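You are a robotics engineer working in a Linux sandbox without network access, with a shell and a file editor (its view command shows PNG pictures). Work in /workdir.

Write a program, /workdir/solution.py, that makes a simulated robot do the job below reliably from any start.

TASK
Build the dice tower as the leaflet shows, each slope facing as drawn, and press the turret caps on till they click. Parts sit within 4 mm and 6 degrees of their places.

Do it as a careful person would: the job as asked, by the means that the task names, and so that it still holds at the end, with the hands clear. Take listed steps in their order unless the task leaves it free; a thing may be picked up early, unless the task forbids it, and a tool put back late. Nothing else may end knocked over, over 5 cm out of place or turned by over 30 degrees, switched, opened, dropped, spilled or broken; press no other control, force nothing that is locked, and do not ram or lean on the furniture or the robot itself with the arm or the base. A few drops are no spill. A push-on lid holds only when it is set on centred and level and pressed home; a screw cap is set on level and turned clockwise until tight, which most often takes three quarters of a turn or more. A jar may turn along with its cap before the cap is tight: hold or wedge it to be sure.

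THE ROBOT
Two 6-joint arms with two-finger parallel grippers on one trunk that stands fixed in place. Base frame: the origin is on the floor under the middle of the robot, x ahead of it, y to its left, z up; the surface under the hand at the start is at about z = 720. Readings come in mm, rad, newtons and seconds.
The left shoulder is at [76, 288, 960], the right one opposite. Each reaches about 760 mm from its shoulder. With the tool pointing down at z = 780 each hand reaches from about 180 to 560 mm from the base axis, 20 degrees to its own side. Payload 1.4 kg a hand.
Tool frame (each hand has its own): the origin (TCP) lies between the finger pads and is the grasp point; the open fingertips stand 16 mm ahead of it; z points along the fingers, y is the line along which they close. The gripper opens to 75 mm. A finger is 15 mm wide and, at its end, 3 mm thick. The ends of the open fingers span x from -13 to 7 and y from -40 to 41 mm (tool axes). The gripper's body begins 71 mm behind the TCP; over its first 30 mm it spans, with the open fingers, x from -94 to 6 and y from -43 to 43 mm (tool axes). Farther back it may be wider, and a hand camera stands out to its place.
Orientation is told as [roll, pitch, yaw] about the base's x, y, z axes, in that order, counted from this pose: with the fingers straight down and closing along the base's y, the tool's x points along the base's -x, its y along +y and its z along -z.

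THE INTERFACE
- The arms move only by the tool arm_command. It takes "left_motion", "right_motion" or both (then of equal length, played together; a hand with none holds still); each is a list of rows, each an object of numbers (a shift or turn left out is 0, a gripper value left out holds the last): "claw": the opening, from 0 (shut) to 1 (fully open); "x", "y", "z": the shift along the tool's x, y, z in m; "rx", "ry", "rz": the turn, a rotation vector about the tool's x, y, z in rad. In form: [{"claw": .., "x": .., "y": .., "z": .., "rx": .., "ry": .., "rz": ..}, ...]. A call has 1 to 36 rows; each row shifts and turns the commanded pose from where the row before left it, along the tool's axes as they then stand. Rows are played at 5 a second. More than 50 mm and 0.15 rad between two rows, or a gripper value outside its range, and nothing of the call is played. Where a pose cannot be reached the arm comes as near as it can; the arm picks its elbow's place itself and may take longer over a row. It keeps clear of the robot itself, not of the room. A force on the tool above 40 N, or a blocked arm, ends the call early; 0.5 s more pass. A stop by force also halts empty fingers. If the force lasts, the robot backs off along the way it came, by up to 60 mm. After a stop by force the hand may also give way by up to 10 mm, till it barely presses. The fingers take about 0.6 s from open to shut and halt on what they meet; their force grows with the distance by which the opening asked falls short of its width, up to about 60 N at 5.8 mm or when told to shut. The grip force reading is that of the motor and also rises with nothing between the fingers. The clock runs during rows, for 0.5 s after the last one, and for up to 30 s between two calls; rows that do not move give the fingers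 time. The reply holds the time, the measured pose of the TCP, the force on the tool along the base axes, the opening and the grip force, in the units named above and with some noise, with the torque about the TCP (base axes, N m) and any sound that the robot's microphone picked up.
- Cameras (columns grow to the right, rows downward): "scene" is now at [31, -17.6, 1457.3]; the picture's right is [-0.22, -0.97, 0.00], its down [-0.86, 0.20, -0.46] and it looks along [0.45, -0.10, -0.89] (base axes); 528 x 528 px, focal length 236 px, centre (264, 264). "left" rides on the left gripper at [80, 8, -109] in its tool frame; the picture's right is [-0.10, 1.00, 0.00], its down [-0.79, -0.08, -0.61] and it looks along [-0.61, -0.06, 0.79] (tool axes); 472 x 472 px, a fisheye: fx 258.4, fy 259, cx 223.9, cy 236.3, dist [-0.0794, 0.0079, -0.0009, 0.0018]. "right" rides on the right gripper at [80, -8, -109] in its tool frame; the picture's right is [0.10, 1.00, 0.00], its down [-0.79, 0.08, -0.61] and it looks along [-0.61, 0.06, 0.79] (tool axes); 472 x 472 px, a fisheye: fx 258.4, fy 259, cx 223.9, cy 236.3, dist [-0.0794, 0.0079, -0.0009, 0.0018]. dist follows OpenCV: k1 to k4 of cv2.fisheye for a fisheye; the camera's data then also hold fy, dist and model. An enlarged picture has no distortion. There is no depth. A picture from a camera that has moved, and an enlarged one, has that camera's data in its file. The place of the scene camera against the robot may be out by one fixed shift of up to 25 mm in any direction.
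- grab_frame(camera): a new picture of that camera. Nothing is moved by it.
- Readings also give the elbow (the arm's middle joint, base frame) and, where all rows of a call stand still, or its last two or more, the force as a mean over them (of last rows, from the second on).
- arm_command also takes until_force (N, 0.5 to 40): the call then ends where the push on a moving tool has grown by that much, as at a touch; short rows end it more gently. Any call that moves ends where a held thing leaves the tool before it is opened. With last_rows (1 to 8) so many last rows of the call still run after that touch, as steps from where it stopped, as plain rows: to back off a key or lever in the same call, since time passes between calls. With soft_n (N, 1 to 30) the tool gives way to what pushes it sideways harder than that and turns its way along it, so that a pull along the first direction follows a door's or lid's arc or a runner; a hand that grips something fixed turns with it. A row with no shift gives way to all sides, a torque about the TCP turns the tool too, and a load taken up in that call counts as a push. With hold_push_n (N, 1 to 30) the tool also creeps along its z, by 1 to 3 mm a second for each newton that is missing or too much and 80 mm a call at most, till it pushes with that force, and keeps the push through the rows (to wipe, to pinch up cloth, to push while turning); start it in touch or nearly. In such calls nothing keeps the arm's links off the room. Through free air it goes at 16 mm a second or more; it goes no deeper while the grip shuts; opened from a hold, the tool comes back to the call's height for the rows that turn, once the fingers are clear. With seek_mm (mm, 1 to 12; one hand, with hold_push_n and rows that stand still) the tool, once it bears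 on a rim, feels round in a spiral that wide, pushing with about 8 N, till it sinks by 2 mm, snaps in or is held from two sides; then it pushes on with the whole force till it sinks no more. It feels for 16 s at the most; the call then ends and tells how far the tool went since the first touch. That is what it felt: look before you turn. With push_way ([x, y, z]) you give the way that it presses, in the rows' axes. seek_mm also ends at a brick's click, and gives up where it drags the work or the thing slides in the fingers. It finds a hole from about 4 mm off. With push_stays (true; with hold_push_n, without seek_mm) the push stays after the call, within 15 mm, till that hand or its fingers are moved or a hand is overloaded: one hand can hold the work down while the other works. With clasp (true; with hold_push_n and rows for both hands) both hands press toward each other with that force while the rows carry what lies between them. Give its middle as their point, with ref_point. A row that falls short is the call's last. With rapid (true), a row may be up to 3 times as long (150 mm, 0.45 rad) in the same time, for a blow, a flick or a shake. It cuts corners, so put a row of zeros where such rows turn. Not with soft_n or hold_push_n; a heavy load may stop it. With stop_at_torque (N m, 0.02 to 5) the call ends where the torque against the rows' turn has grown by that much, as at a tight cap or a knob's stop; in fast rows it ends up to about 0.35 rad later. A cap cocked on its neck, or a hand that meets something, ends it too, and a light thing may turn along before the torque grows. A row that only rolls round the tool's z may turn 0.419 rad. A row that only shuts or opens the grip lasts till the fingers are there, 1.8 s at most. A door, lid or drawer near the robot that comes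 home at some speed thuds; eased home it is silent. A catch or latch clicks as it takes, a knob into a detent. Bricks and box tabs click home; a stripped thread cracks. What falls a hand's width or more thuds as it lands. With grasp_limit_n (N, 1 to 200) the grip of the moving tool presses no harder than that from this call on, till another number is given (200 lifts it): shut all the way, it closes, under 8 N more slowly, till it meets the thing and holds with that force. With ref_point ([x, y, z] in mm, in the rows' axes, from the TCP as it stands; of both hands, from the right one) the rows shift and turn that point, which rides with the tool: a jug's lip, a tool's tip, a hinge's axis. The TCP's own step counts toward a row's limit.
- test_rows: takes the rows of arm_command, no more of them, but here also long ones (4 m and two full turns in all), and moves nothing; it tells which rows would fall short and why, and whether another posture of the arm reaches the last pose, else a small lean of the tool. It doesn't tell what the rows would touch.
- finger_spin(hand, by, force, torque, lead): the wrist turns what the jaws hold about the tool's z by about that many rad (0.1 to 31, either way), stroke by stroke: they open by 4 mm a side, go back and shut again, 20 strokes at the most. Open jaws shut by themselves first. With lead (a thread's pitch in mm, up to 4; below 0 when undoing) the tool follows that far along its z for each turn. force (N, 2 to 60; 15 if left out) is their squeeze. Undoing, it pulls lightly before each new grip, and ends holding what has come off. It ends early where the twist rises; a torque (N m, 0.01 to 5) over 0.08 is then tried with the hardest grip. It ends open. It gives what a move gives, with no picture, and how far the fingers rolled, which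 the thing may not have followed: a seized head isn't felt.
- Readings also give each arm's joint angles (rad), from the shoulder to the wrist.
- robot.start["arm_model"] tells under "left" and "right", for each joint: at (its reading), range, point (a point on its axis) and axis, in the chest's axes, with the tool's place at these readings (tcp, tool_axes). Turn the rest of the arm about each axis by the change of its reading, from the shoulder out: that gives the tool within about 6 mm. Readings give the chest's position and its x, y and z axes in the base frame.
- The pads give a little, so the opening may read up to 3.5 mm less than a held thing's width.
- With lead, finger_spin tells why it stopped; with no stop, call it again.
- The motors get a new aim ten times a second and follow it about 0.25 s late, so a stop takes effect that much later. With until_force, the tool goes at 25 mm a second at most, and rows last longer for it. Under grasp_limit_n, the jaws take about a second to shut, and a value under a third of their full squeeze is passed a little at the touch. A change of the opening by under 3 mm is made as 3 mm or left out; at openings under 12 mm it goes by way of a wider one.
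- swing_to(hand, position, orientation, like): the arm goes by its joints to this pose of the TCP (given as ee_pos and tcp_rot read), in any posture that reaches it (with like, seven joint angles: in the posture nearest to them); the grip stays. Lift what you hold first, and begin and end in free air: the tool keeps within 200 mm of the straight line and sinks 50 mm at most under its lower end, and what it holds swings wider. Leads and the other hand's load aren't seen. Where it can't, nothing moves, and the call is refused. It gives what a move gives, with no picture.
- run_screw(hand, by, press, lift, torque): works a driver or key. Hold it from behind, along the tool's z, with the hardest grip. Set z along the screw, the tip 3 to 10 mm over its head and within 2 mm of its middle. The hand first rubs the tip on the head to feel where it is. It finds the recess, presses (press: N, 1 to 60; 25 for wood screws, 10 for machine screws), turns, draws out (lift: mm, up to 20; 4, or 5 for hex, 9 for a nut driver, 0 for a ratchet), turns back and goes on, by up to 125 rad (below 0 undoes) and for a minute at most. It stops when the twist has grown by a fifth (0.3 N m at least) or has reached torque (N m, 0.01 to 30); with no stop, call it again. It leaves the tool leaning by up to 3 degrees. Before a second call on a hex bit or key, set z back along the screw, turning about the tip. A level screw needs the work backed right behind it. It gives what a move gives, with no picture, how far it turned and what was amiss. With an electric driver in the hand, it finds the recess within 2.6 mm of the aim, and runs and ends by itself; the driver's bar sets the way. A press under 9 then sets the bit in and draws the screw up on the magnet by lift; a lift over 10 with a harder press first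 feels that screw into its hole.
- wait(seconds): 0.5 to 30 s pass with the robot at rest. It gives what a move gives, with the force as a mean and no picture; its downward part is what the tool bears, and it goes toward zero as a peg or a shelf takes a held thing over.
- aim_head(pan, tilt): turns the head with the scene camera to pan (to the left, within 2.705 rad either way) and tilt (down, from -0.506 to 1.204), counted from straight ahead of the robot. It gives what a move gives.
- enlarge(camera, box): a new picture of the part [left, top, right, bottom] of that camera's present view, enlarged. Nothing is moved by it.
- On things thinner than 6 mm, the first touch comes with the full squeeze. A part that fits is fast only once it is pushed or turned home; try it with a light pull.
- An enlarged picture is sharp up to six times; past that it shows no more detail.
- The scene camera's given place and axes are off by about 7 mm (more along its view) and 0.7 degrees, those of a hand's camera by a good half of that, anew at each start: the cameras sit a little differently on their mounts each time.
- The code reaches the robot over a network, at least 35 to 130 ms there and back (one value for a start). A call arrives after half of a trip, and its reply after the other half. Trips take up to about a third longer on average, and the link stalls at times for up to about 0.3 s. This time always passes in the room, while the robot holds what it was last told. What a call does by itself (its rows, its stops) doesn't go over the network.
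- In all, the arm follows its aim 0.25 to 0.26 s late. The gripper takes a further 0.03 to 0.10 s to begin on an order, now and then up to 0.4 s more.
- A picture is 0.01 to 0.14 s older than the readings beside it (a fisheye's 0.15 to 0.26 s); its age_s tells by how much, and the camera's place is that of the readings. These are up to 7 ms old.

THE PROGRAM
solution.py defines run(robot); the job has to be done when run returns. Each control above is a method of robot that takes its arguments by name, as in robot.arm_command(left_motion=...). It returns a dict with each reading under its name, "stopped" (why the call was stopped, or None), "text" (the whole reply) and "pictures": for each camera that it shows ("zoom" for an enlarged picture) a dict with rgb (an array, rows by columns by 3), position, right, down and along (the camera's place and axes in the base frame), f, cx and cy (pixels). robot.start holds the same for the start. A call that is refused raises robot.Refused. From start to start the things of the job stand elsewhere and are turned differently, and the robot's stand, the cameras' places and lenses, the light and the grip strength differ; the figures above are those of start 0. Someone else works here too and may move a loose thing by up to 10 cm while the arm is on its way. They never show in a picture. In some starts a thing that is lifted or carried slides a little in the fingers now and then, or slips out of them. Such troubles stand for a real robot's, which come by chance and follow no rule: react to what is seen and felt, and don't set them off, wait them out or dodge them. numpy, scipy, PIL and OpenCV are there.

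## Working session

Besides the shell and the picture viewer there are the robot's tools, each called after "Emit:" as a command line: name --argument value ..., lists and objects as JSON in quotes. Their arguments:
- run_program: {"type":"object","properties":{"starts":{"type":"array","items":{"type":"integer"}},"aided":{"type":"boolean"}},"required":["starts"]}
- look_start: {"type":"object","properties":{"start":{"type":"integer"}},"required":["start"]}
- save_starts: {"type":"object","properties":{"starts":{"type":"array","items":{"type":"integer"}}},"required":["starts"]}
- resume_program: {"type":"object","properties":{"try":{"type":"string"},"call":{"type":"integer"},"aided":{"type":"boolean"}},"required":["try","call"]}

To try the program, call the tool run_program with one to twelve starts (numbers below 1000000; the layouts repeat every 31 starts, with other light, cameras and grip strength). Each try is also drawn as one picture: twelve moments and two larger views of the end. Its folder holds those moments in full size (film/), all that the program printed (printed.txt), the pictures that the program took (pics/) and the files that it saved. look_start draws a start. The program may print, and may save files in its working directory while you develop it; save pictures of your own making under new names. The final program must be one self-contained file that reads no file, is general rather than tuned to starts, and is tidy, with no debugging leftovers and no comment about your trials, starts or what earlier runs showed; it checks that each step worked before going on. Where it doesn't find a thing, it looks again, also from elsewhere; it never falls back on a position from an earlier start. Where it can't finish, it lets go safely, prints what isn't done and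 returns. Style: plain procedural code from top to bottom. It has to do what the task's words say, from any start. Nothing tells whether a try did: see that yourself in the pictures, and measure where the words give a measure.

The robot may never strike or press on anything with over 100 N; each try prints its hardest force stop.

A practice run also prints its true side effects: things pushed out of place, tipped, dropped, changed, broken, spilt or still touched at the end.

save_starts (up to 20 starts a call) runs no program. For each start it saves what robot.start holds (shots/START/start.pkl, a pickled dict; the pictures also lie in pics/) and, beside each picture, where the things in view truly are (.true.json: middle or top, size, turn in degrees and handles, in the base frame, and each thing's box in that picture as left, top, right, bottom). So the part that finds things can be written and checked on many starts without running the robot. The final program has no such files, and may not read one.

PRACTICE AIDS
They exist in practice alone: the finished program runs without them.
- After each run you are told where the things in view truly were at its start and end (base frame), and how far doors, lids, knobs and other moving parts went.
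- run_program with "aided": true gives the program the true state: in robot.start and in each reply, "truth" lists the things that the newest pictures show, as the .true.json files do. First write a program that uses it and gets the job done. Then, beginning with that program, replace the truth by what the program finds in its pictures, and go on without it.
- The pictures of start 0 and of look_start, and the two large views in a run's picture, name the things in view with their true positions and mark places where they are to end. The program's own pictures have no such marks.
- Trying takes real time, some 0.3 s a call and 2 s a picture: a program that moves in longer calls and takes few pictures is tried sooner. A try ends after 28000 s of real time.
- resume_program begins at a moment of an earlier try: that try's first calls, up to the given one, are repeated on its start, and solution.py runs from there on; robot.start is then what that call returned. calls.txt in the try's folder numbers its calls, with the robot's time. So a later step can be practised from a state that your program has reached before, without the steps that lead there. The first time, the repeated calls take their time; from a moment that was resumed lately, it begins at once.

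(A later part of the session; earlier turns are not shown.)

```bash
cd /workdir; cat src/9_job.py
```

```text
# ---------------------------------------------------------------- taking and setting down

def even_weights(upright=1.0, span=25.0):
    """How much an error counts along and about the room's axes."""
    return np.diag([1, 1, upright, 25, 25, span])


def grip_doubts(part, mm, degrees, lengthwise=1.0):
    """The doubts of a part's pose along and about its axes. Held by its faces, a plate or post lies flat between the pads."""
    if part.kind not in (*PLATES, "post") or not holder_of(part):
        return mm, degrees
    across = np.abs(holder_of(part).grip[1, :3]) > 0.7
    return np.where(across, 0.5, (mm, mm, mm * lengthwise)), np.where(across, degrees, 0.5)


def squared(kind, grip):
    """A grip on a plate or post, with its faces turned flat to the pads and midway between them."""
    if kind not in (*PLATES, "post"):
        return grip
    across, pad = np.abs(grip[1, :3]).argmax(), shift(0, 0, PAD)
    axis = np.cross(grip[:3, across], (0, np.sign(grip[1, across]), 0))
    grip = pad @ from_step(np.r_[0, 0, 0, unit(axis) * np.arcsin(length(axis))]) @ inverse(pad) @ grip
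    return shift(0, -moved(grip, KINDS[kind].model.middle)[1]) @ grip


def allow_for_sliding(views, part):
    """Most edges of an upright part fit at any height, so this tries whether its ends fit better higher up or lower down."""
    fits = [refine(views, part.kind, lifted(part.pose, height), (0.4, 0.4, 2 if height else 0.3), 0.3, screens_besides(part))
            for height in (0, 3.5, -3, -8, -13)]
    set_pose(part, max(fits, key=lambda item: item[1] + 0.02 * (item is fits[0]))[0])


def find_in_fingers(arm):
    """Sees how the held part lies, which may have slid or swung between the pads; tells whether it shows."""
    part, pad, fits = arm.held, shift(0, 0, PAD), []
    corners, screens = KINDS[part.kind].model.corners, screens_besides(part)
    for swings, doubts in (((0, 0, -0.2, 0.2, -0.4, 0.4), (2, 6, 4, 4, 4, 4)), (np.arange(-1.6, 1.7, 0.2), [5] * 17)):
        poses = hand_pose(arm) @ pad @ turn(Y, np.array(swings)) @ inverse(pad) @ squared(part.kind, arm.grip)
        view = hand_view(arm, moved(poses if fits else poses[:1], corners).reshape(-1, 3), 20)
        for pose, doubt in zip(poses, doubts):
            pose, edges, colours = refine([view], part.kind, pose, *grip_doubts(part, doubt, 1.25 * doubt), screens, pose)
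            fits.append((pose, edges * (0.75 + 0.25 * colours)))
            if fits[-1][1] > 0.7 and len(fits) <= 6:
                break
        pose, quality = max(fits, key=lambda item: item[1] + 0.05 * (item is fits[0]))
        if quality > 0.55:
            break
    if quality > 0.45:
        set_pose(part, pose)
        arm.grip = inverse(hand_pose(arm)) @ pose
    return quality > 0.45


def check_grip(arm):
    part, before = arm.held, arm.grip
    if not find_in_fingers(arm):
        raise Trouble(f"the {part.kind} does not show in the fingers")
    if not near(part.kind, before, arm.grip, 7, 7):
        raise Replan


def sight_for_taking(arm, part, planned, doubts, needed=True):
    if not look_at_part(arm, part, *doubts) and needed:
        raise Trouble(f"the {part.kind} is not where it was")
    if not near(part.kind, planned, part.pose, 16, 16):
        raise Replan


def seize(arm, part, held_at, width):
    """Shuts the fingers on a part and lifts it free."""
    set_fingers(arm, 0)
    if not (EMPTY if part.kind in PLATES else width - 4) < arm.gap < width + 3:
        raise Trouble(f"the fingers have missed the {part.kind}")
    arm.held, arm.grip, part.home = part, squared(part.kind, inverse(held_at)), part.pose
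    rise, part.rise, part.racked = part.rise, KINDS[part.kind].rise, False
    glide(arm, lifted(hand_pose(arm), rise), 10, free=False)
    check_grip(arm)


def take(arm, part, width, tool):
    """Takes a part with the tool at the given pose. The hand pauses where the room gets narrow."""
    planned, held_at = part.pose, inverse(part.pose) @ tool
    narrow, wide = openings(width)
    others = [thing for thing in obstacles(arm) if thing is not part]
    room = [room_at(arm, part.kind, held_at, tool, part.rise, gap, others) for gap in (narrow, wide)]
    set_fingers(arm, wide if room[1] > min(4, room[0] - 0.5) else narrow)
    travel_to(arm, drawn(tool, part.rise))
    aim_afresh(arm)
    sight_for_taking(arm, part, planned, ((4, 4, 3), 1 if part.racked else 3, 0.035))
    line_up(arm, drawn(part.pose @ held_at, part.rise), (0, 0, PAD), even_weights(0.3 + abs(tool[2, 1])), 2.5)
    heights = np.arange(0, part.rise, 3)
    joints = joints_for(arm, np.array([drawn(part.pose @ held_at, height) for height in heights]))
    tight = heights[clearance(arm, joints, arm.gap, obstacles(arm), floor=False) < 6.5]
    for height, pace in [(tight.max() + 3, 14), (0, 6)] if len(tight) else [(0, 10)]:
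        glide(arm, drawn(part.pose @ held_at, height or 1.5), pace, free=height > 0)
        sight_for_taking(arm, part, planned, (1.5, 0.7 if part.racked else 1.5), height > 0)
        weights = even_weights(max(0.4 if height else 0.8, abs(tool[2, 1])))
        if line_up(arm, drawn(part.pose @ held_at, height), (0, 0, PAD), weights, 1.1) > 5:
            raise Trouble(f"something keeps the hand from the {part.kind}")
    seize(arm, part, held_at, width)


def let_go(arm, rise):
    """Takes all strain off the arm, opens the fingers and draws them up."""
    arm.held = None
    follow(arm, [joints_now(arm)], free=False)
    set_fingers(arm, openings(arm.gap + 1.5)[0])
    glide(arm, lifted(hand_pose(arm), rise), free=False)


def same_turn(kind, pose, like):
    """The pose of a part, turned in the way that looks the same and comes nearest to another pose."""
    turned = pose @ spins(KINDS[kind].folds)
    return untwisted(kind, turned[np.einsum("nij,ij->n", turned[:, :3, :3], like[:3, :3]).argmax()], like)


def lower_onto(arm, pose, rise):
    """Sets the held part down at a pose from right above it, and lets go."""
    goal = same_turn(arm.held.kind, pose, arm.held.pose) @ inverse(arm.grip)
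    glide(arm, lifted(goal, 9))
    line_up(arm, lifted(goal, 7), arm.grip[:3, 3], np.diag([0.4, 0.4, 0.4, 70, 70, 30]), 1.1)
    glide(arm, lifted(goal, -5), 4, free=False)
    let_go(arm, rise)


def set_down(arm, place, tools):
    """Sets the held part down. One that could topple stays between the fingers, which slide along it to the next grasp."""
    part = arm.held
    travel_to(arm, lifted(tools[0], place.rise))
    check_grip(arm)
    lower_onto(arm, place.pose, 0 if place.keeper else place.rise)
    if place.keeper:
        glide(arm, tools[1], 8, free=False)
        seize(arm, part, inverse(part.pose) @ hand_pose(arm), 4)
    elif not look_at_part(arm, part, (3, 3, 2), 3):
        raise Trouble(f"the {part.kind} does not stand as it was set down")
    part.sure = True


def put_back(arm):
    """Sets the held part down where it was taken from or, failing that, on free ground as low as the arm can."""
    part, shape, dice, poses = arm.held, KINDS[arm.held.kind].model, world.dice, []
    for place in free_places(part, 200):
        tool = turn(Z, dice.uniform(-np.pi, np.pi)) @ turn(Y, dice.uniform(-0.8, 0.8)) @ DOWN
        pose, spot = tool @ arm.grip, moved(place.pose, shape.middle)
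        lowest = min(moved(pose, shape.corners)[:, 2].min(), (HAND_OUTLINE @ tool[2]).min() - 5)
        poses.append(shift(*(spot - moved(pose, shape.middle))[:2], ground(spot) - lowest) @ pose)
    for pose in [part.home, *sorted(poses, key=lambda pose: moved(pose, shape.balance)[2])]:
        joints = joints_for(arm, np.array([lifted(pose, height) for height in (5, 30, part.rise)]) @ inverse(arm.grip))
        if leeway(arm, joints).min() > 0 and clearance(arm, joints, arm.gap, obstacles(arm), part, False).min() > -3:
            travel(arm, joints[-1])
            lower_onto(arm, pose, part.rise)
            part.sure = part.kind == "base"
            return
    raise Trouble(f"no place to set the {part.kind} down")


# ---------------------------------------------------------------- building a part in

def post_watch(arm, step):
    """Brings the other hand to where its camera sees best how the held part meets its seat."""
    part, edges = arm.held, KINDS[step.kind].model.edges
    seat = same_turn(part.kind, the_base().pose @ step.seat, part.pose)
    hovering, lower = lifted(seat, step.entries[-1] + 4), edges[edges[:, 2] < 30]
    tools = np.array([hovering, seat]) @ inverse(arm.grip)
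    marks = moved(hovering, lower[::len(lower) // 30 + 1])
    marks = np.vstack([marks, marks[::2] * (1, 1, 0) + (hovering[2, 3] - 3) * UP])
    postures = [joints for joints in joints_for(arm, tools) if leeway(arm, joints) > -0.1]
    watch(other(arm), part, marks, moved(tools[0], arm.mount[:3, 3]), postures)


def look_at_work(arm, part, point):
    """Fits a part and the tower together, in the pictures of all three cameras.

    Gives the views and how well the part fits.
    """
    base, parts, radius = the_base(), built_in(), max(KINDS[part.kind].model.radius + 15, 80)
    views = [hand_view(arm, point, radius), hand_view(other(arm), point, radius, 2.5, 0.5), head_view(point, 130, 2.5, 0.3)]
    stand = hinge(base.pose, point, 2.0, 0.5)
    tower = [body(KINDS["base"].model, stand)] + [
        body(KINDS[thing.kind].model, stand + hinge(thing.seat, thing.seat[:3, 3], 0.3, 0.4)) for thing in parts]
    work = body(KINDS[part.kind].model, hinge(part.pose, middle_of(part), *grip_doubts(part, 2.0, 2.0, 0.1), part.pose))
    screens = screens_besides(base, part, *parts)
    for view, loose in zip(views, (stand[0], views[1].chain[0], views[2].chain[0])):
        search([view], tower, loose, screens + [work], 2000)
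    search(views, [work], work.chain[0], screens + tower)
    fit(views, tower + [work], screens, (4, 3, 2, 2))
    if np.average([item.agree for item in tower], weights=[item.count + 1 for item in tower]) < 0.45:
        raise Trouble("the tower is not where it was")
    for thing, fitted in zip(parts, tower[1:]):
        if fitted.agree > 0.55:
            thing.seat = chained(fitted.chain[2:])
        elif fitted.count > 200 and fitted.agree < 0.25:
            thing.step, thing.sure = None, False
            raise Trouble(f"the {thing.kind} has left its place")
    set_pose(base, chained(stand))
    part.pose = untwisted(part.kind, chained(work.chain), part.pose)
    for view in views:
        view.chain = [link(chained(view.chain))]
    return views, work.agree


def entry_pose(step, part, height):
    """The pose for a part at a height over its seat, allowing for how the posts that guide it lean."""
    nominal = np.array([(x, y, 167.0) for x, y in step.guides])
    lean = np.eye(4)
    if len(nominal):
        tops = np.array([moved(post.seat, (0, 0, 159)) for post in all_of("post")])
        tops = tops[length(tops - nominal[:, None]).argmin(1)]
        a, b = ((points - points.mean(0)) @ (1, 1j, 0) for points in (nominal, tops))
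        lean = shift(*tops.mean(0)[:2]) @ turn(Z, np.angle(np.vdot(a, b) + 1)) @ shift(*-nominal.mean(0)[:2])
    return same_turn(part.kind, the_base().pose @ lean @ lifted(step.seat, height), part.pose)


def height_over(step, part, points=((0, 0, 0),)):
    """How far the highest of some points of a part, by default the middle of its foot, is over its seat."""
    return moved(inverse(the_base().pose) @ part.pose, points)[:, 2].max() - step.seat[2, 3]


def hover_at(arm, step, entry, within):
    """Lines the held part up just over an entry, such that turning the shoulder alone leads it in.

    Tells how fast that lowers it.
    """
    part = arm.held
    for attempt in range(6):
        views, quality = look_at_work(arm, part, entry_pose(step, part, entry)[:3, 3])
        if quality < 0.45:
            raise Trouble(f"the {part.kind} is not in the fingers as it was")
        if attempt == 0:
            allow_for_sliding(views, part)
        arm.grip = inverse(hand_pose(arm)) @ part.pose
        pose = entry_pose(step, part, entry + step.tip * step.weights[5]) @ turn(Y, step.tip)
        joints, foot = joints_for(arm, pose @ inverse(arm.grip)), arm.grip[:3, 3]
        if leeway(arm, joints) < -0.01:
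            raise Trouble(f"the {arm.name} arm cannot hold the {part.kind} over its place")
        sink = jacobian(arm, joints, foot)[:3, 1]
        goal, slant = tool_pose(arm, joints + SHOULDER * 3.5 / sink[2]), np.eye(6)
        slant[:2, 2] = -sink[:2] / sink[2]
        weights = step.weights[:, None] * np.kron(np.eye(2), pose[:3, :3].T) @ slant
        if length(error_from(arm, goal, foot, weights)) < within * (1.2 + 0.15 * attempt):
            break
        far = length(moved(goal, foot) - part.pose[:3, 3]) > 12
        if far:
            glide(arm, lifted(goal, 2), 10)
        if line_up(arm, goal, foot, weights, max(within, 1.3 * far)) > 6:
            raise Trouble(f"something keeps the {part.kind} from its place")
    return sink[2]


def push_on(arm, force, point):
    """Pushes with a force from where the tool is."""
    follow(arm, [joints_now(arm)], beyond=strain(arm, joints_now(arm), np.array(force, float), point), free=False)


def jiggle(arm, step, down, aside, tip=0.0):
    """Bears down on the held part while pushing it in circles round its place and twisting it to and fro."""
    part, angles = arm.held, np.arange(1, 17) * np.pi / 8
    pose = entry_pose(step, part, height_over(step, part)) @ turn(Y, tip)
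    joints = joints_near(arm, pose @ inverse(arm.grip), joints_now(arm))
    across = np.c_[np.cos(2 * angles), np.sin(2 * angles)] * step.weights[:2] @ pose[:2, :2].T
    wrenches = np.r_[aside * np.c_[across, np.zeros((16, 3)), 72 * np.sin(angles)], np.zeros((1, 6))] - down * np.eye(6)[2]
    loose = joints - arm.offsets + np.where(SHOULDER, arm.trail[1], arm.trail.mean(0)) + load_strain(arm, joints)
    send(arm, loose + wrenches @ jacobian(arm, joints, arm.grip[:3, 3]) / STIFFNESS)


def enter(arm, step, entry, within):
    """Lines the held part up, dips it into an entry and feels for the opening if need be. Tells if it is in."""
    part, corners = arm.held, KINDS[step.kind].model.corners
    sink = hover_at(arm, step, entry, within)
    depth = height_over(step, part) - entry + 5.5
    follow(arm, joints_now(arm) - np.outer(eased(3), SHOULDER) * depth / sink, free=False)
    for aside in (1.2, 1.7, 2.2, 2.7, None):
        if length((inverse(entry_pose(step, part, 0)) @ part.pose)[:2, 3] * step.weights[:2]) > 5:
            break
        if height_over(step, part, corners[corners[:, 2] == 0]) < entry - 2:
            return True
        if aside:
            jiggle(arm, step, 2.0, aside, step.tip)
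    return False


def lower_to(arm, step, height):
    """Slides the held part down to a height over its seat, and eases it on where it sticks. Tells if it got there.

    A panel weaves from side to side, so that a post that it has tipped outward drops back over its edge.
    """
    part, stalls = arm.held, 0
    weave = 0.03 * (step.kind in PANELS and height == 0)
    while height_over(step, part) > height + (3 if height else 2 + 1.2 * min(stalls, 2)):
        if stalls == (2 if weave else 4):
            return False
        before, weave = height_over(step, part), -weave
        landing = height == 0 and before < 14
        next_height = -3 if landing else max(before - (22 if weave else 30), height or 7)
        goal = entry_pose(step, part, next_height) @ shift(0, weave * next_height) @ inverse(arm.grip)
        glide(arm, goal, 2.5 if landing else 7, free=False)
        if before - height_over(step, part) < max(0.3 * (before - next_height), 1):
            stalls += 1
            jiggle(arm, step, 1 + 2 * stalls, 1.4 + 0.5 * stalls)
    return True


def press_cap(arm, step, clicks):
    """Presses harder and harder till there is a further click."""
    for force in (6, 11, 16, 21, 26, 31):
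        if world.clicks == clicks:
            push_on(arm, (0, 0, -force), arm.grip[:3, 3])
    return world.clicks > clicks or height_over(step, arm.held) < 1.5


def slide_in(arm, step):
    """Leads the held part through its entries and down to its seat. Tells if it got there."""
    clicks, last = world.clicks, 4 if step.kind == "cap" else 0
    for entry, then in zip(step.entries, [height + 8 for height in step.entries[1:]] + [last]):
        if not (enter(arm, step, entry, step.within if then == last else 1.3) and lower_to(arm, step, then)):
            return False
    if step.kind == "cap":
        return press_cap(arm, step, clicks)
    push_on(arm, (0, 0, -6), arm.grip[:3, 3])
    return True


def join_watch(arm, part):
    """Brings a hand's camera to look at a part from another side than the other hand's does."""
    watch(arm, part, marks_on(part), (hand_pose(other(arm)) @ other(arm).mount)[:3, 3], [joints_now(other(arm))])


def check_seat(arm, part, step):
    """Looks whether a loose part sits in its place, if need be again from elsewhere; if so, notes it as built in."""
    seat = same_turn(part.kind, step.seat, inverse(the_base().pose) @ part.pose)
    for again in (False, True):
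        if again:
            join_watch(arm, part)
        views, quality = look_at_work(arm, part, middle_of(part))
        seated = body(KINDS[part.kind].model, hinge(the_base().pose @ seat, middle_of(part), 0.4, 0.4))
        fit(views, [seated], screens_besides(part), (3, 2, 2))
        if seated.agree > quality - 0.02:
            part.pose, quality = chained(seated.chain), seated.agree
        if quality > 0.55 and near(part.kind, the_base().pose @ seat, part.pose, 3, 4.5):
            part.step, part.seat = step, inverse(the_base().pose) @ part.pose
            return True
    return False


def build_in(arm, place, tool):
    part, step = arm.held, place.step
    travel_to(arm, shift(*place.aside, place.rise) @ tool)
    check_grip(arm)
    post_watch(arm, step)
    for _ in range(4):
        if slide_in(arm, step):
            break
        glide(arm, lifted(hand_pose(arm), step.entries[0] + 14 - height_over(step, part)), 8, free=False)
    else:
        raise Trouble(f"the {part.kind} does not go into its place")
    part.rise = place.rise
    let_go(arm, min(place.rise, 153 - step.seat[2, 3] if step.kind in ("ramp", "chute") else 70) + 10)
    if not check_seat(arm, part, step):
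        raise Trouble(f"the {part.kind} does not sit right")


# ---------------------------------------------------------------- the job

def hop(parts, goals):
    """Moves the first of the parts that can be taken one hop toward one of the goals; tells whether it is there."""
    for part in parts:
        holder = holder_of(part)
        if not holder and not part.sure:
            look_closely(part)
            raise Replan
        if not holder and not part.racked:
            set_pose(part, settled(part.kind, part.pose, 5))
        plan = plan_for(part, goals)
        if plan:
            break
        if holder:
            put_back(holder)
            raise Replan
    else:
        raise Trouble(f"no way to take the {parts[0].kind}")
    try:
        park(other(plan.arm))
        if not holder:
            take(plan.arm, part, plan.width, plan.tools[0])
        if plan.place and plan.place.step:
            build_in(plan.arm, plan.place, plan.tools[1])
        elif plan.place:
            set_down(plan.arm, plan.place, plan.tools[1:])
    except Trouble:
        part.failures.append((world.arms.index(plan.arm), plan.tools[0]))
        part.sure = part.racked or part.kind == "base"
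        raise
    return plan.place in goals


def back_off(arm):
    """After trouble: strikes off a part that has fallen, opens the fingers unless they hold one, and rises clear."""
    if arm.held and arm.gap < EMPTY:
        part, arm.held, seat = arm.held, None, the_base().pose @ open_steps()[0].seat
        if part.kind == "base":
            set_pose(part, shift(*part.pose[:2, 3], TABLE) @ turn(Z, heading(part.pose)))
        elif length((part.pose - seat)[:2, 3]) < 6:
            part.pose, part.sure = seat, False
        else:
            world.things.remove(part)
    if arm.held:
        find_in_fingers(arm)
    elif EMPTY < arm.gap < OPEN - 10:
        set_fingers(arm, openings(arm.gap)[0])
    for _ in range(8):
        higher = lifted(hand_pose(arm), 25)
        room = clearance(arm, joints_now(arm)[None], arm.gap, obstacles(arm), arm.held)[0]
        if room > 18 or leeway(arm, joints_for(arm, higher)) < 0:
            break
        glide(arm, higher, free=False)


def building_site():
    """The best place for the base where both arms reach every seat, and the parts that are in its way."""
    sites = np.array([shift(x, y) @ turn(Z, yaw) for x, y, yaw in product(
        (340, 360, 380, 400, 420), range(-170, 20, 20), (-0.35, -0.22, -0.08))])
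    found = []
    for pose in set_on_table("base", sites):
        there = [new_thing("base", pose)]
        in_the_way = [part for part in loose_parts()
                      if distances(moved(part.pose, KINDS[part.kind].model.corners), there, 99).min() < 45]
        work = sum(10 if part.racked else 1 for part in in_the_way) + 0.7 * (not near("base", the_base().pose, pose, 20, 7))
        farthest = min(length((pose @ STEPS[-1].seat - arm.root)[:2, 3]) for arm in world.arms)
        awkward = length((pose[:2, 3] - (375, -75)) / 70) + abs(heading(pose) + 0.25) * 3 + max(farthest - 520, 0) / 40
        found.append((work + awkward, pose, in_the_way))
    if not found:
        raise Trouble("there is no level place to build on")
    return min(found, key=lambda item: item[0])[1:]


def ready_base():
    """Tells whether the base stands free on the building site; if not, makes one hop toward that."""
    base, held = the_base(), next((arm.held for arm in world.arms if arm.held), None)
    world.site, in_the_way = building_site()
    if near("base", base.pose, world.site, 20, 7) and (held.kind == STEPS[0].kind if held else not in_the_way):
        return True
    part = held or (in_the_way + [base])[0]
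    if part is base:
        hop([base], [place_at(world.site, KINDS["base"].rise)])
    else:
        places = free_places(part, 300)
        for place in places:
            place.cost += max(min(length(place.pose[:2, 3] - arm.root[:2, 3]) for arm in world.arms) - 380, 0) / 20
        hop([part], sorted(places, key=lambda place: place.cost)[:40])
    return False


def do_step():
    """One hop toward having the first open step done; tells whether it is."""
    if not built_in() and not ready_base():
        return False
    step = open_steps()[0]
    seat, parts = seat_place(step, the_base().pose), [part for part in all_of(step.kind) if not part.step]
    for part in parts:
        if not part.sure and not holder_of(part) and near(step.kind, seat.pose, part.pose, 12, 10):
            for arm in world.arms:
                join_watch(arm, part)
            if check_seat(world.arms[0], part, step):
                return True
    for arm in world.arms:
        if arm.held and arm.held.kind != step.kind:
            put_back(arm)
    if not parts:
        hunt(step.kind)
        return False
    parts.sort(key=lambda part: (len(part.failures) // 2, length(middle_of(part) - seat.pose[:3, 3])))
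    begun = [part for part in parts if holder_of(part)] + [part for part in parts if near(step.kind, seat.pose, part.pose, 40, 30)]
    return hop(begun[:1] or parts, [seat])


def persist():
    """Works at the next step till it is done, and takes stock anew after each trouble."""
    troubles, upset = 0, False
    for _ in range(36):
        try:
            if upset:
                for arm in world.arms:
                    back_off(arm)
                survey()
                upset = False
            if do_step():
                return
        except Replan:
            continue
        except (Trouble, ValueError) as trouble:
            troubles, upset = troubles + 1, True
            if troubles > 8:
                raise Trouble(trouble)
            print(f"Trying again: {trouble}.")
    raise Trouble("no progress")


def withdraw(arm):
    """Sets down what the hand still holds, and takes it clear of the tower."""
    try:
        if open_steps():
            back_off(arm)
        if arm.held:
            put_back(arm)
        park(arm)
    except Trouble as trouble:
        print(f"The {arm.name} hand is not clear: {trouble}.")


def set_up(robot):
    world.robot, world.lenses, world.dice = robot, robot.start["pictures"], np.random.default_rng(0)
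    world.arms = [new_arm("left", 1), new_arm("right", -1)]
    world.things = [new_thing(kind, shift(0, 0, TABLE)) for kind in ("mast", "trunk")]
    world.mirages, world.boards, world.clicks = [], [], 0
    world.grasps = {kind: grasps_of(kind) for kind in HOLDS}
    note(robot.start)
    for arm in world.arms:
        arm.mount = inverse(hand_pose(arm)) @ camera_pose(world.lenses[arm.name])
    for arm in world.arms:
        aim_afresh(arm)


def run(robot):
    set_up(robot)
    try:
        get_bearings()
        for _ in range(2 * len(STEPS)):
            if open_steps():
                persist()
    except Trouble as trouble:
        print(f"Stopped: {trouble}.")
    for arm in world.arms:
        withdraw(arm)
    if open_steps():
        print(f"Not built in: {', '.join(step.kind for step in open_steps())}.")
    else:
        print("The tower is built.")
```

```bash
cd /workdir; cat src/4_arm.py src/5_room.py
```

```text
# ---------------------------------------------------------------- the arms

AXES = (Z, Y, Y, Y, X, Z)
LINKS = (shift(20), shift(0, 0, 264), shift(-60, 0, 245), shift(0, 0, 74), shift(), shift(44, 0, 166.3))
LOWEST = np.array([-1.7, -0.9, 0.42, -1.5, -1.5, -2.02])
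HIGHEST = np.array([1.7, 2.0, 2.7, 1.5, 1.5, 2.02])
STIFFNESS = np.array([80e3, 80e3, 80e3, 11e3, 11e3, 11e3])
# How far a joint trails its aim when it turns back and when it turns on, and how widely it lands.
TRAIL = np.array([(-5.5, -22, -21, -16, -13, -10), (5.5, 21, 15, 13.5, 13, 10)]) / 1000
SCATTER = np.array([1.7, 3.3, 4.5, 3.7, 2.0, 2.3]) / 1000
# By what share of a row the joints of the wrist lag behind the others.
LAG = np.array([0, 0, 0, 0.6, 0.65, 0.65])
SHOULDER = np.eye(6)[1]
DOWN = np.diag([-1.0, 1.0, -1.0, 1.0])
OPEN, EMPTY = 75.0, 0.4
NEWTONS_PER_MM3 = 1.1e-5


def new_arm(name, side):
    """offsets: true joint angles less those read; mount: the camera in the tool's frame; grip: the held part in it."""
    return Record(name=name, side=side, root=shift(60, 300 * side, 960), offsets=np.zeros(6), trail=TRAIL.copy(),
                  mount=None, reading=None, aim=None, gap=OPEN, held=None, grip=None)


def other(arm):
    return next(item for item in world.arms if item is not arm)


def arm_frames(arm, joints):
    """The frame at each joint and, last, that of the tool."""
    frames = [np.broadcast_to(arm.root, joints.shape[:-1] + (4, 4))]
    for k, (axis, onward) in enumerate(zip(AXES, LINKS)):
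        frames.append(frames[-1] @ turn(axis, joints[..., k]) @ onward)
    return frames


def tool_pose(arm, joints):
    return arm_frames(arm, joints)[-1]


def joints_now(arm):
    return arm.reading + arm.offsets


def hand_pose(arm):
    return tool_pose(arm, joints_now(arm))


def joints_for(arm, pose):
    """The joint angles for poses of the tool; out of range where a pose is too far away."""
    wrist = moved(pose, -LINKS[5][:3, 3]) - arm.root[:3, 3]
    bearing = np.arctan2(wrist[..., 1], wrist[..., 0])
    local = turn(Z, -bearing) @ pose
    lean, pitch = -np.arcsin(local[..., 1, 2].clip(-1, 1)), np.arctan2(local[..., 0, 2], local[..., 2, 2]) % (2 * np.pi)
    rest = turn(X, -lean) @ turn(Y, -pitch) @ local
    x = np.hypot(wrist[..., 0], wrist[..., 1]) - LINKS[0][0, 3] - LINKS[3][2, 3] * np.sin(pitch)
    z = wrist[..., 2] - LINKS[3][2, 3] * np.cos(pitch)
    upper, fore = LINKS[1][2, 3], length(LINKS[2][:3, 3])
    cosine = (x ** 2 + z ** 2 - upper ** 2 - fore ** 2) / (2 * upper * fore)
    bend = np.arccos(np.clip(cosine, -1, 1))
    shoulder = np.arctan2(x, z) - np.arctan2(fore * np.sin(bend), upper + fore * np.cos(bend))
    elbow = bend - np.arctan2(LINKS[2][0, 3], LINKS[2][2, 3])
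    return np.stack([bearing, shoulder, elbow, pitch - shoulder - elbow, lean, np.arctan2(rest[..., 1, 0], rest[..., 0, 0])], -1)


def leeway(arm, joints):
    """How far the joints are from the nearest end of their ranges; below zero where they are out of range."""
    reading = joints - arm.offsets
    return np.minimum(reading - LOWEST, HIGHEST - reading).min(-1)


def joints_near(arm, pose, start):
    """The joint angles for a pose; where it is out of range, those from which the fingers come nearest to it."""
    joints, low, high = joints_for(arm, pose), LOWEST + arm.offsets, HIGHEST + arm.offsets
    if leeway(arm, joints) >= 0:
        return joints
    return least_squares(lambda joints: to_step(inverse(pose) @ tool_pose(arm, joints)) * (1, 1, 1, 60, 60, 60),
                         np.clip(start, low + 0.001, high - 0.001), bounds=(low, high), max_nfev=40).x


def jacobian(arm, joints, point):
    """How a point that rides with the tool, given in the tool's frame, shifts and turns with each joint."""
    *frames, tool = arm_frames(arm, joints)
    axes = np.stack([frame[..., :3, axis] for frame, axis in zip(frames, AXES)], -2)
    levers = moved(tool, point)[..., None, :] - np.stack([frame[..., :3, 3] for frame in frames], -2)
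    return np.swapaxes(np.concatenate([np.cross(axes, levers), axes], -1), -1, -2)


def strain(arm, joints, force, point):
    """How far the joints have to be aimed beyond where they are, to push with a force at a point of the tool."""
    return force @ jacobian(arm, joints, point)[..., :3, :] / STIFFNESS


def load_strain(arm, joints):
    if arm.held is None:
        return np.zeros_like(joints)
    shape = KINDS[arm.held.kind].model
    return strain(arm, joints, NEWTONS_PER_MM3 * shape.volume * UP, moved(arm.grip, shape.balance))


def read_pose(reply, arm):
    roll, pitch, yaw = reply[arm.name + "_tcp_rot"]
    return shift(*reply[arm.name + "_ee_pos"]) @ turn(Z, yaw) @ turn(Y, pitch) @ turn(X, roll) @ DOWN


def note(reply):
    """Takes over the readings of a reply."""
    world.clicks += any(sound in (reply.get("heard") or "") for sound in ("snap", "click"))
    for arm in world.arms:
        arm.reading, arm.gap = joints_for(arm, read_pose(reply, arm)), reply[arm.name + "_finger_gap"]
        if arm.held is not None:
            arm.held.pose = hand_pose(arm) @ arm.grip
    return reply


def aim_afresh(arm):
    """Aims the arm at where it is, so that its aim is known: small errors add up over many rows, and a stop cuts them short."""
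    arm.aim = arm.reading + arm.trail.mean(0) + load_strain(arm, joints_now(arm))
    pose = tool_pose(arm, arm.aim)
    angles = Rotation.from_matrix((pose @ DOWN)[:3, :3]).as_euler("xyz")
    with suppress(world.robot.Refused):
        note(world.robot.swing_to(hand=arm.name, position=pose[:3, 3].tolist(), orientation=angles.tolist()))


def send(arm, aims, gap=None):
    """Plays joint aims as rows. Raises Trouble if the robot stops or falls short on the way."""
    rows, pose = [], tool_pose(arm, arm.aim)
    for aim in aims:
        step = to_step(inverse(pose) @ tool_pose(arm, aim))
        count = int(max(length(step[:3]) / 45, length(step[3:]) / 0.135)) + 1
        for after in tool_pose(arm, np.linspace(arm.aim, aim, count + 1)[1:]):
            step = to_step(inverse(pose) @ after) / (1000, 1000, 1000, 1, 1, 1)
            rows.append(dict(zip(("x", "y", "z", "rx", "ry", "rz"), step.tolist())))
            pose = after
        arm.aim = aim
    if gap is not None:
        rows[0]["claw"] = float(np.clip(gap / OPEN, 0, 1))
    for first in range(0, len(rows), 36):
        try:
            reply = note(world.robot.arm_command(**{arm.name + "_motion": rows[first:first + 36]}))
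            stopped = reply["stopped"] or "out of reach" * ("out of reach" in reply["text"])
        except world.robot.Refused as refusal:
            stopped = f"refused: {refusal}"
        if stopped:
            aim_afresh(arm)
            raise Trouble(f"the {arm.name} arm did not get there ({stopped})")


def follow(arm, path, beyond=0.0, free=True):
    """Goes through joint angles, one a row. Each joint is aimed ahead by what it trails, and slackened at the end.

    beyond is a further strain, for pushing. A move through free air also teaches how far the joints trail.
    """
    points = np.vstack([joints_now(arm), path])
    ways = np.sign(np.diff(points, axis=0)) * (np.ptp(points, axis=0) > 0.001)
    aims = points[1:] - arm.offsets + load_strain(arm, points[1:]) + arm.trail.mean(0) + beyond
    ahead = aims + ways * (arm.trail[1] - arm.trail[0]) / 2
    ahead[:-1] += LAG * np.diff(ahead, axis=0)
    send(arm, np.clip([*ahead, *[ahead[-1]] * 3, aims[-1]], LOWEST - 0.025, HIGHEST + 0.025))
    if free:
        miss = points[-1] - joints_now(arm)
        if np.abs(miss).max() > 0.12:
            aim_afresh(arm)
            raise Trouble(f"something holds the {arm.name} arm back")
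        lesson = 0.35 * np.clip(miss, -0.012, 0.012) * (ways[-1] == np.array([[-1], [1]]))
        arm.trail = np.clip(arm.trail + lesson, TRAIL - 0.016, TRAIL + 0.016)


def eased(count):
    """Shares of a way, in so many rows, that start and end slowly."""
    return (1 - np.cos(np.pi * np.arange(1, count + 1) / count)) / 2


def swing(arm, start, goal):
    """The rows of a straight way in the joints."""
    poses = tool_pose(arm, np.linspace(start, goal, 9))
    steps = np.array([to_step(step) for step in inverse(poses[:-1]) @ poses[1:]])
    count = int(max(length(steps[:, :3]).sum() / 28, length(steps[:, 3:]).sum() / 0.09)) + 2
    return start + eased(count)[:, None] * (goal - start)


def line(arm, goal, pace):
    """The rows of a straight way of the tool to a pose, with about so many mm in each."""
    start = hand_pose(arm)
    step = to_step(inverse(start) @ goal)
    count = int(max(length(step[:3]) / pace, length(step[3:]) / 0.08)) + 1
    rows = [joints_now(arm)]
    for share in eased(count):
        rows.append(joints_near(arm, start @ from_step(step * share), rows[-1]))
    return rows[1:]


def glide(arm, goal, pace=14.0, **options):
    follow(arm, line(arm, goal, pace), **options)


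def set_fingers(arm, gap):
    send(arm, [arm.aim] * 4, gap)


JOINT_SETS = [np.flatnonzero(used) for used in product((0, 1), repeat=6)][1:]


def error_from(arm, goal, point, weights):
    """The weighted shift and turn that would bring a point of the tool to where it is with the tool at a goal."""
    pose = hand_pose(arm)
    return weights @ np.r_[moved(goal, point) - moved(pose, point), to_step(goal @ inverse(pose))[3:]]


def line_up(arm, goal, point, weights, within):
    """Nudges the tool to a pose till the weighted error of a point of it is within bounds; tells that error.

    A joint that is moved lands a little off and the others stay put, so each nudge moves as few as will do.
    """
    errors = []
    for attempt in range(12):
        joints, error = joints_now(arm), error_from(arm, goal, point, weights)
        errors.append(error)
        stuck = attempt > 3 and length(np.ptp(errors[-4:], axis=0)) < 0.2 * length(error)
        if length(error) < within * (1 + attempt / 12) or stuck:
            break
        effect, options = weights @ jacobian(arm, joints, point), []
        for used in JOINT_SETS:
            change = np.zeros(6)
            change[used] = np.linalg.lstsq(effect[:, used], error, rcond=None)[0]
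            left, spread = length(error - effect @ change), effect[:, used] * (SCATTER[used] + 0.03 * np.abs(change[used]))
            if left < 0.75 * length(error) and leeway(arm, joints + change) > min(leeway(arm, joints) - 0.001, 0.04):
                options.append((left ** 2 + 0.6 * (spread ** 2).sum(), joints + change))
        if not options:
            break
        follow(arm, [min(options, key=lambda item: item[0])[1]])
    return length(error_from(arm, goal, point, weights))


# ---------------------------------------------------------------- keeping clear

MARGIN = 28.0
LEVERS = np.array([500, 500, 420, 300, 240, 140])
FINGER = KINDS["finger_b"].model
FINGER_POINTS = np.vstack([FINGER.edges[::2], FINGER.spots[:90], FINGER.corners])
HAND_BALLS = np.array([(x, y, -86, 17) for x in np.linspace(-83, -7, 6) for y in np.linspace(-33, 33, 5)]
                      + [(-84, y, -68, 12) for y in np.linspace(-33, 33, 5)]
                      + [(-44, 0, z, 37) for z in range(-125, -200, -24)]
                      + [(x, 0, -137, 17) for x in (0, 22, 44, 66)] + [(92, y, -125, 20) for y in (-9, 9)], float)
WRIST_BALLS = np.array([(-58, 0, 0, 44), (-82, 0, 0, 44), (-25, 0, -50, 36)], float)
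FOREARM_BALLS = np.array([(0, 0, z, 48) for z in range(-250, 1, 50)], float)
HAND_OUTLINE = np.array([(x, 0, z, 1.0) for x, z in ((5.6, 16), (-5.3, 16), (-16.6, 4), (-97, -55), (102, -113))])
HEEL = np.array([(x, y, -57) for x in (-95, 6) for y in (-45, 0, 45)], float)


def finger_things(pose, gap):
    return [new_thing(kind, pose @ shift(0, side * gap / 2)) for kind, side in (("finger_a", -1), ("finger_b", 1))]


def arm_things(arm, joints=None):
    frames = arm_frames(arm, joints_now(arm) if joints is None else joints)
    return finger_things(frames[6], arm.gap) + [new_thing("hand", frames[6]), new_thing("wrist", frames[4])] + [
        new_thing("limb", frames[k] @ shift(0, 0, -250)) for k in (2, 3)]


def obstacles(arm):
    return [thing for thing in world.things if thing is not arm.held] + arm_things(other(arm))


def hand_balls(gap):
    """Balls that stand for the hand, as rows of place and radius in the tool's frame."""
    finger = np.c_[FINGER_POINTS + (0, gap / 2, 0), np.zeros(len(FINGER_POINTS))]
    return np.vstack([finger, finger * (1, -1, 1, 1), HAND_BALLS])


def distances(points, things, limit):
    """How far the points are from the nearest of the things, up to a limit."""
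    least = np.full(points.shape[:-1], float(limit))
    for thing in things:
        shape, berth = KINDS[thing.kind].model, KINDS[thing.kind].berth
        middle = moved(thing.pose, shape.middle)
        close = np.einsum("...i,...i->...", points - middle, points - middle) < (shape.radius + berth + limit) ** 2
        if close.any():
            least[close] = np.minimum(least[close], box_distances(points[close], thing.pose, shape.boxes) - berth)
    return least


def clearance(arm, joints, gap, things, carried=None, floor=True):
    """For each row of joint angles, how far the arm and what it carries stay from the things and the table."""
    frames, balls = arm_frames(arm, joints), hand_balls(gap)
    if carried is not None:
        shape = KINDS[carried.kind].model
        outside = moved(arm.grip, np.vstack([shape.spots[:120], shape.edges[::len(shape.edges) // 100 + 1]]))
        balls = np.vstack([balls, np.c_[outside, np.zeros(len(outside))]])
    groups = (frames[6], balls), (frames[4], WRIST_BALLS), (frames[3], FOREARM_BALLS)
    points = np.concatenate([moved(frame, some[:, :3]) for frame, some in groups], -2)
    radii = np.concatenate([some[:, 3] for _, some in groups])
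    room = points[..., 2] - ground(points, 6) + (1.5 if floor else 50)
    for some, limit in ((radii == 0, MARGIN + 5), (radii > 0, 110)):
        room[:, some] = np.minimum(room[:, some], distances(points[:, some], things, limit))
    camera = moved(inverse(frames[1]) @ frames[6], HAND_BALLS[-2:, :3])
    from_upper_arm = length(camera - camera.clip(0, LINKS[1][:3, 3])).min(-1) - 62
    return np.minimum((room - radii).min(-1), from_upper_arm)


def span(a, b):
    return length((a - b) * LEVERS)


def route(arm, goal):
    """Joint angles to go through, so that the arm comes to the goal by a short way with room to spare."""
    start, things = joints_now(arm), obstacles(arm)
    at_ends = clearance(arm, np.array([start, goal]), arm.gap, things, arm.held) - 2

    def free(a, b):
        steps = np.linspace(a, b, int(span(a, b) / 18) + 2)
        wanted = np.minimum(np.minimum(at_ends[0] + 0.1 * span(steps, start), at_ends[1] + 0.1 * span(steps, goal)), MARGIN)
        return all((clearance(arm, steps[k::4], arm.gap, things, arm.held) >= wanted[k::4]).all()
                   for k in (2, 0, 1, 3) if k < len(steps))

    if free(start, goal):
        return [goal]
    trees, ways = [[(0.0, [start])], [(0.0, [goal])]], []
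    for attempt in range(600):
        if len(ways) * attempt > 200:
            break
        share = np.clip(world.dice.uniform(-0.3, 1.3), 0, 1)
        via = start + share * (goal - start) + (world.dice.normal(size=6) * 30 - (0, 45, 20, 0, 0, 0)) * (1.5 + attempt / 40) / LEVERS
        via = np.clip(via, LOWEST + arm.offsets + 0.03, HIGHEST + arm.offsets - 0.03)
        if clearance(arm, via[None], arm.gap, things, arm.held)[0] < min(MARGIN, at_ends.min() + 5):
            continue
        reached = []
        for tree in trees:
            ranked = sorted(tree, key=lambda node: 0.6 * node[0] + span(node[1][-1], via))[:3]
            for cost, path in ranked:
                if free(path[-1], via):
                    tree.append((cost + span(path[-1], via) + 60, path + [via]))
                    reached.append(tree[-1])
                    break
        if len(reached) == 2:
            ways.append((reached[0][0] + reached[1][0], reached[0][1][1:-1] + reached[1][1][::-1]))
    if not ways:
        raise Trouble(f"no free way for the {arm.name} arm")
    return min(ways, key=lambda way: way[0])[1]


def travel(arm, goal):
    stops = [joints_now(arm), *route(arm, goal)]
    follow(arm, np.vstack([swing(arm, a, b) for a, b in zip(stops, stops[1:])]))


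def travel_to(arm, pose):
    """Travels to a pose of the tool, or to one close by."""
    goal = joints_near(arm, pose, joints_now(arm))
    if length(to_step(inverse(pose) @ tool_pose(arm, goal)) * (1, 1, 1, 60, 60, 60)) > 12:
        raise Trouble(f"the {arm.name} arm cannot reach so far")
    travel(arm, goal)


def park(arm):
    """Takes the arm out to its own side, where it hides nothing from the head."""
    rest = np.array([0.9 * arm.side, 0.3, 1.4, 1.3, 0, 0])
    if span(joints_now(arm), rest) > 60:
        travel(arm, rest)


def viewpoints(arm, point, nearest, farthest, things, room, around=1.3):
    """Joint angles that bring the point before the hand's camera with room around the arm, and the camera's places."""
    count, dice = 1200, world.dice
    toward = np.arctan2(*(point - arm.root[:3, 3])[1::-1])
    sight = turn(Z, toward + dice.uniform(-around, around, count)) @ turn(Y, dice.uniform(-1.35, -0.1, count)) @ DOWN
    eyes = point - dice.uniform(nearest, farthest, (count, 1)) * sight[:, :3, 2]
    poses = sight @ turn(Z, dice.uniform(-0.8, 0.8, count)) @ turn(Y, 0.25)
    poses[:, :3, 3] = eyes - poses[:, :3, :3] @ arm.mount[:3, 3]
    joints = joints_for(arm, poses)
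    i = np.flatnonzero(leeway(arm, joints) > 0.12)[:220]
    i = i[clearance(arm, joints[i], arm.gap, things, arm.held) > min(room, MARGIN)]
    i = i[(distances(moved(poses[i], HAND_BALLS[:, :3]), things, room + 40) - HAND_BALLS[:, 3]).min(-1) > room]
    return joints[i], eyes[i]


def share_in_sight(eyes, points, things):
    """For each eye, the share of the points that none of the things hide."""
    pairs = np.repeat(eyes, len(points), 0), np.tile(points, (len(eyes), 1))
    clear = np.ones(len(pairs[0]), bool)
    for thing in things:
        clear[clear] = ~hidden(KINDS[thing.kind].model.solids, *(moved(inverse(thing.pose), ends[clear]) for ends in pairs))
    return clear.reshape(len(eyes), len(points)).mean(1)
```

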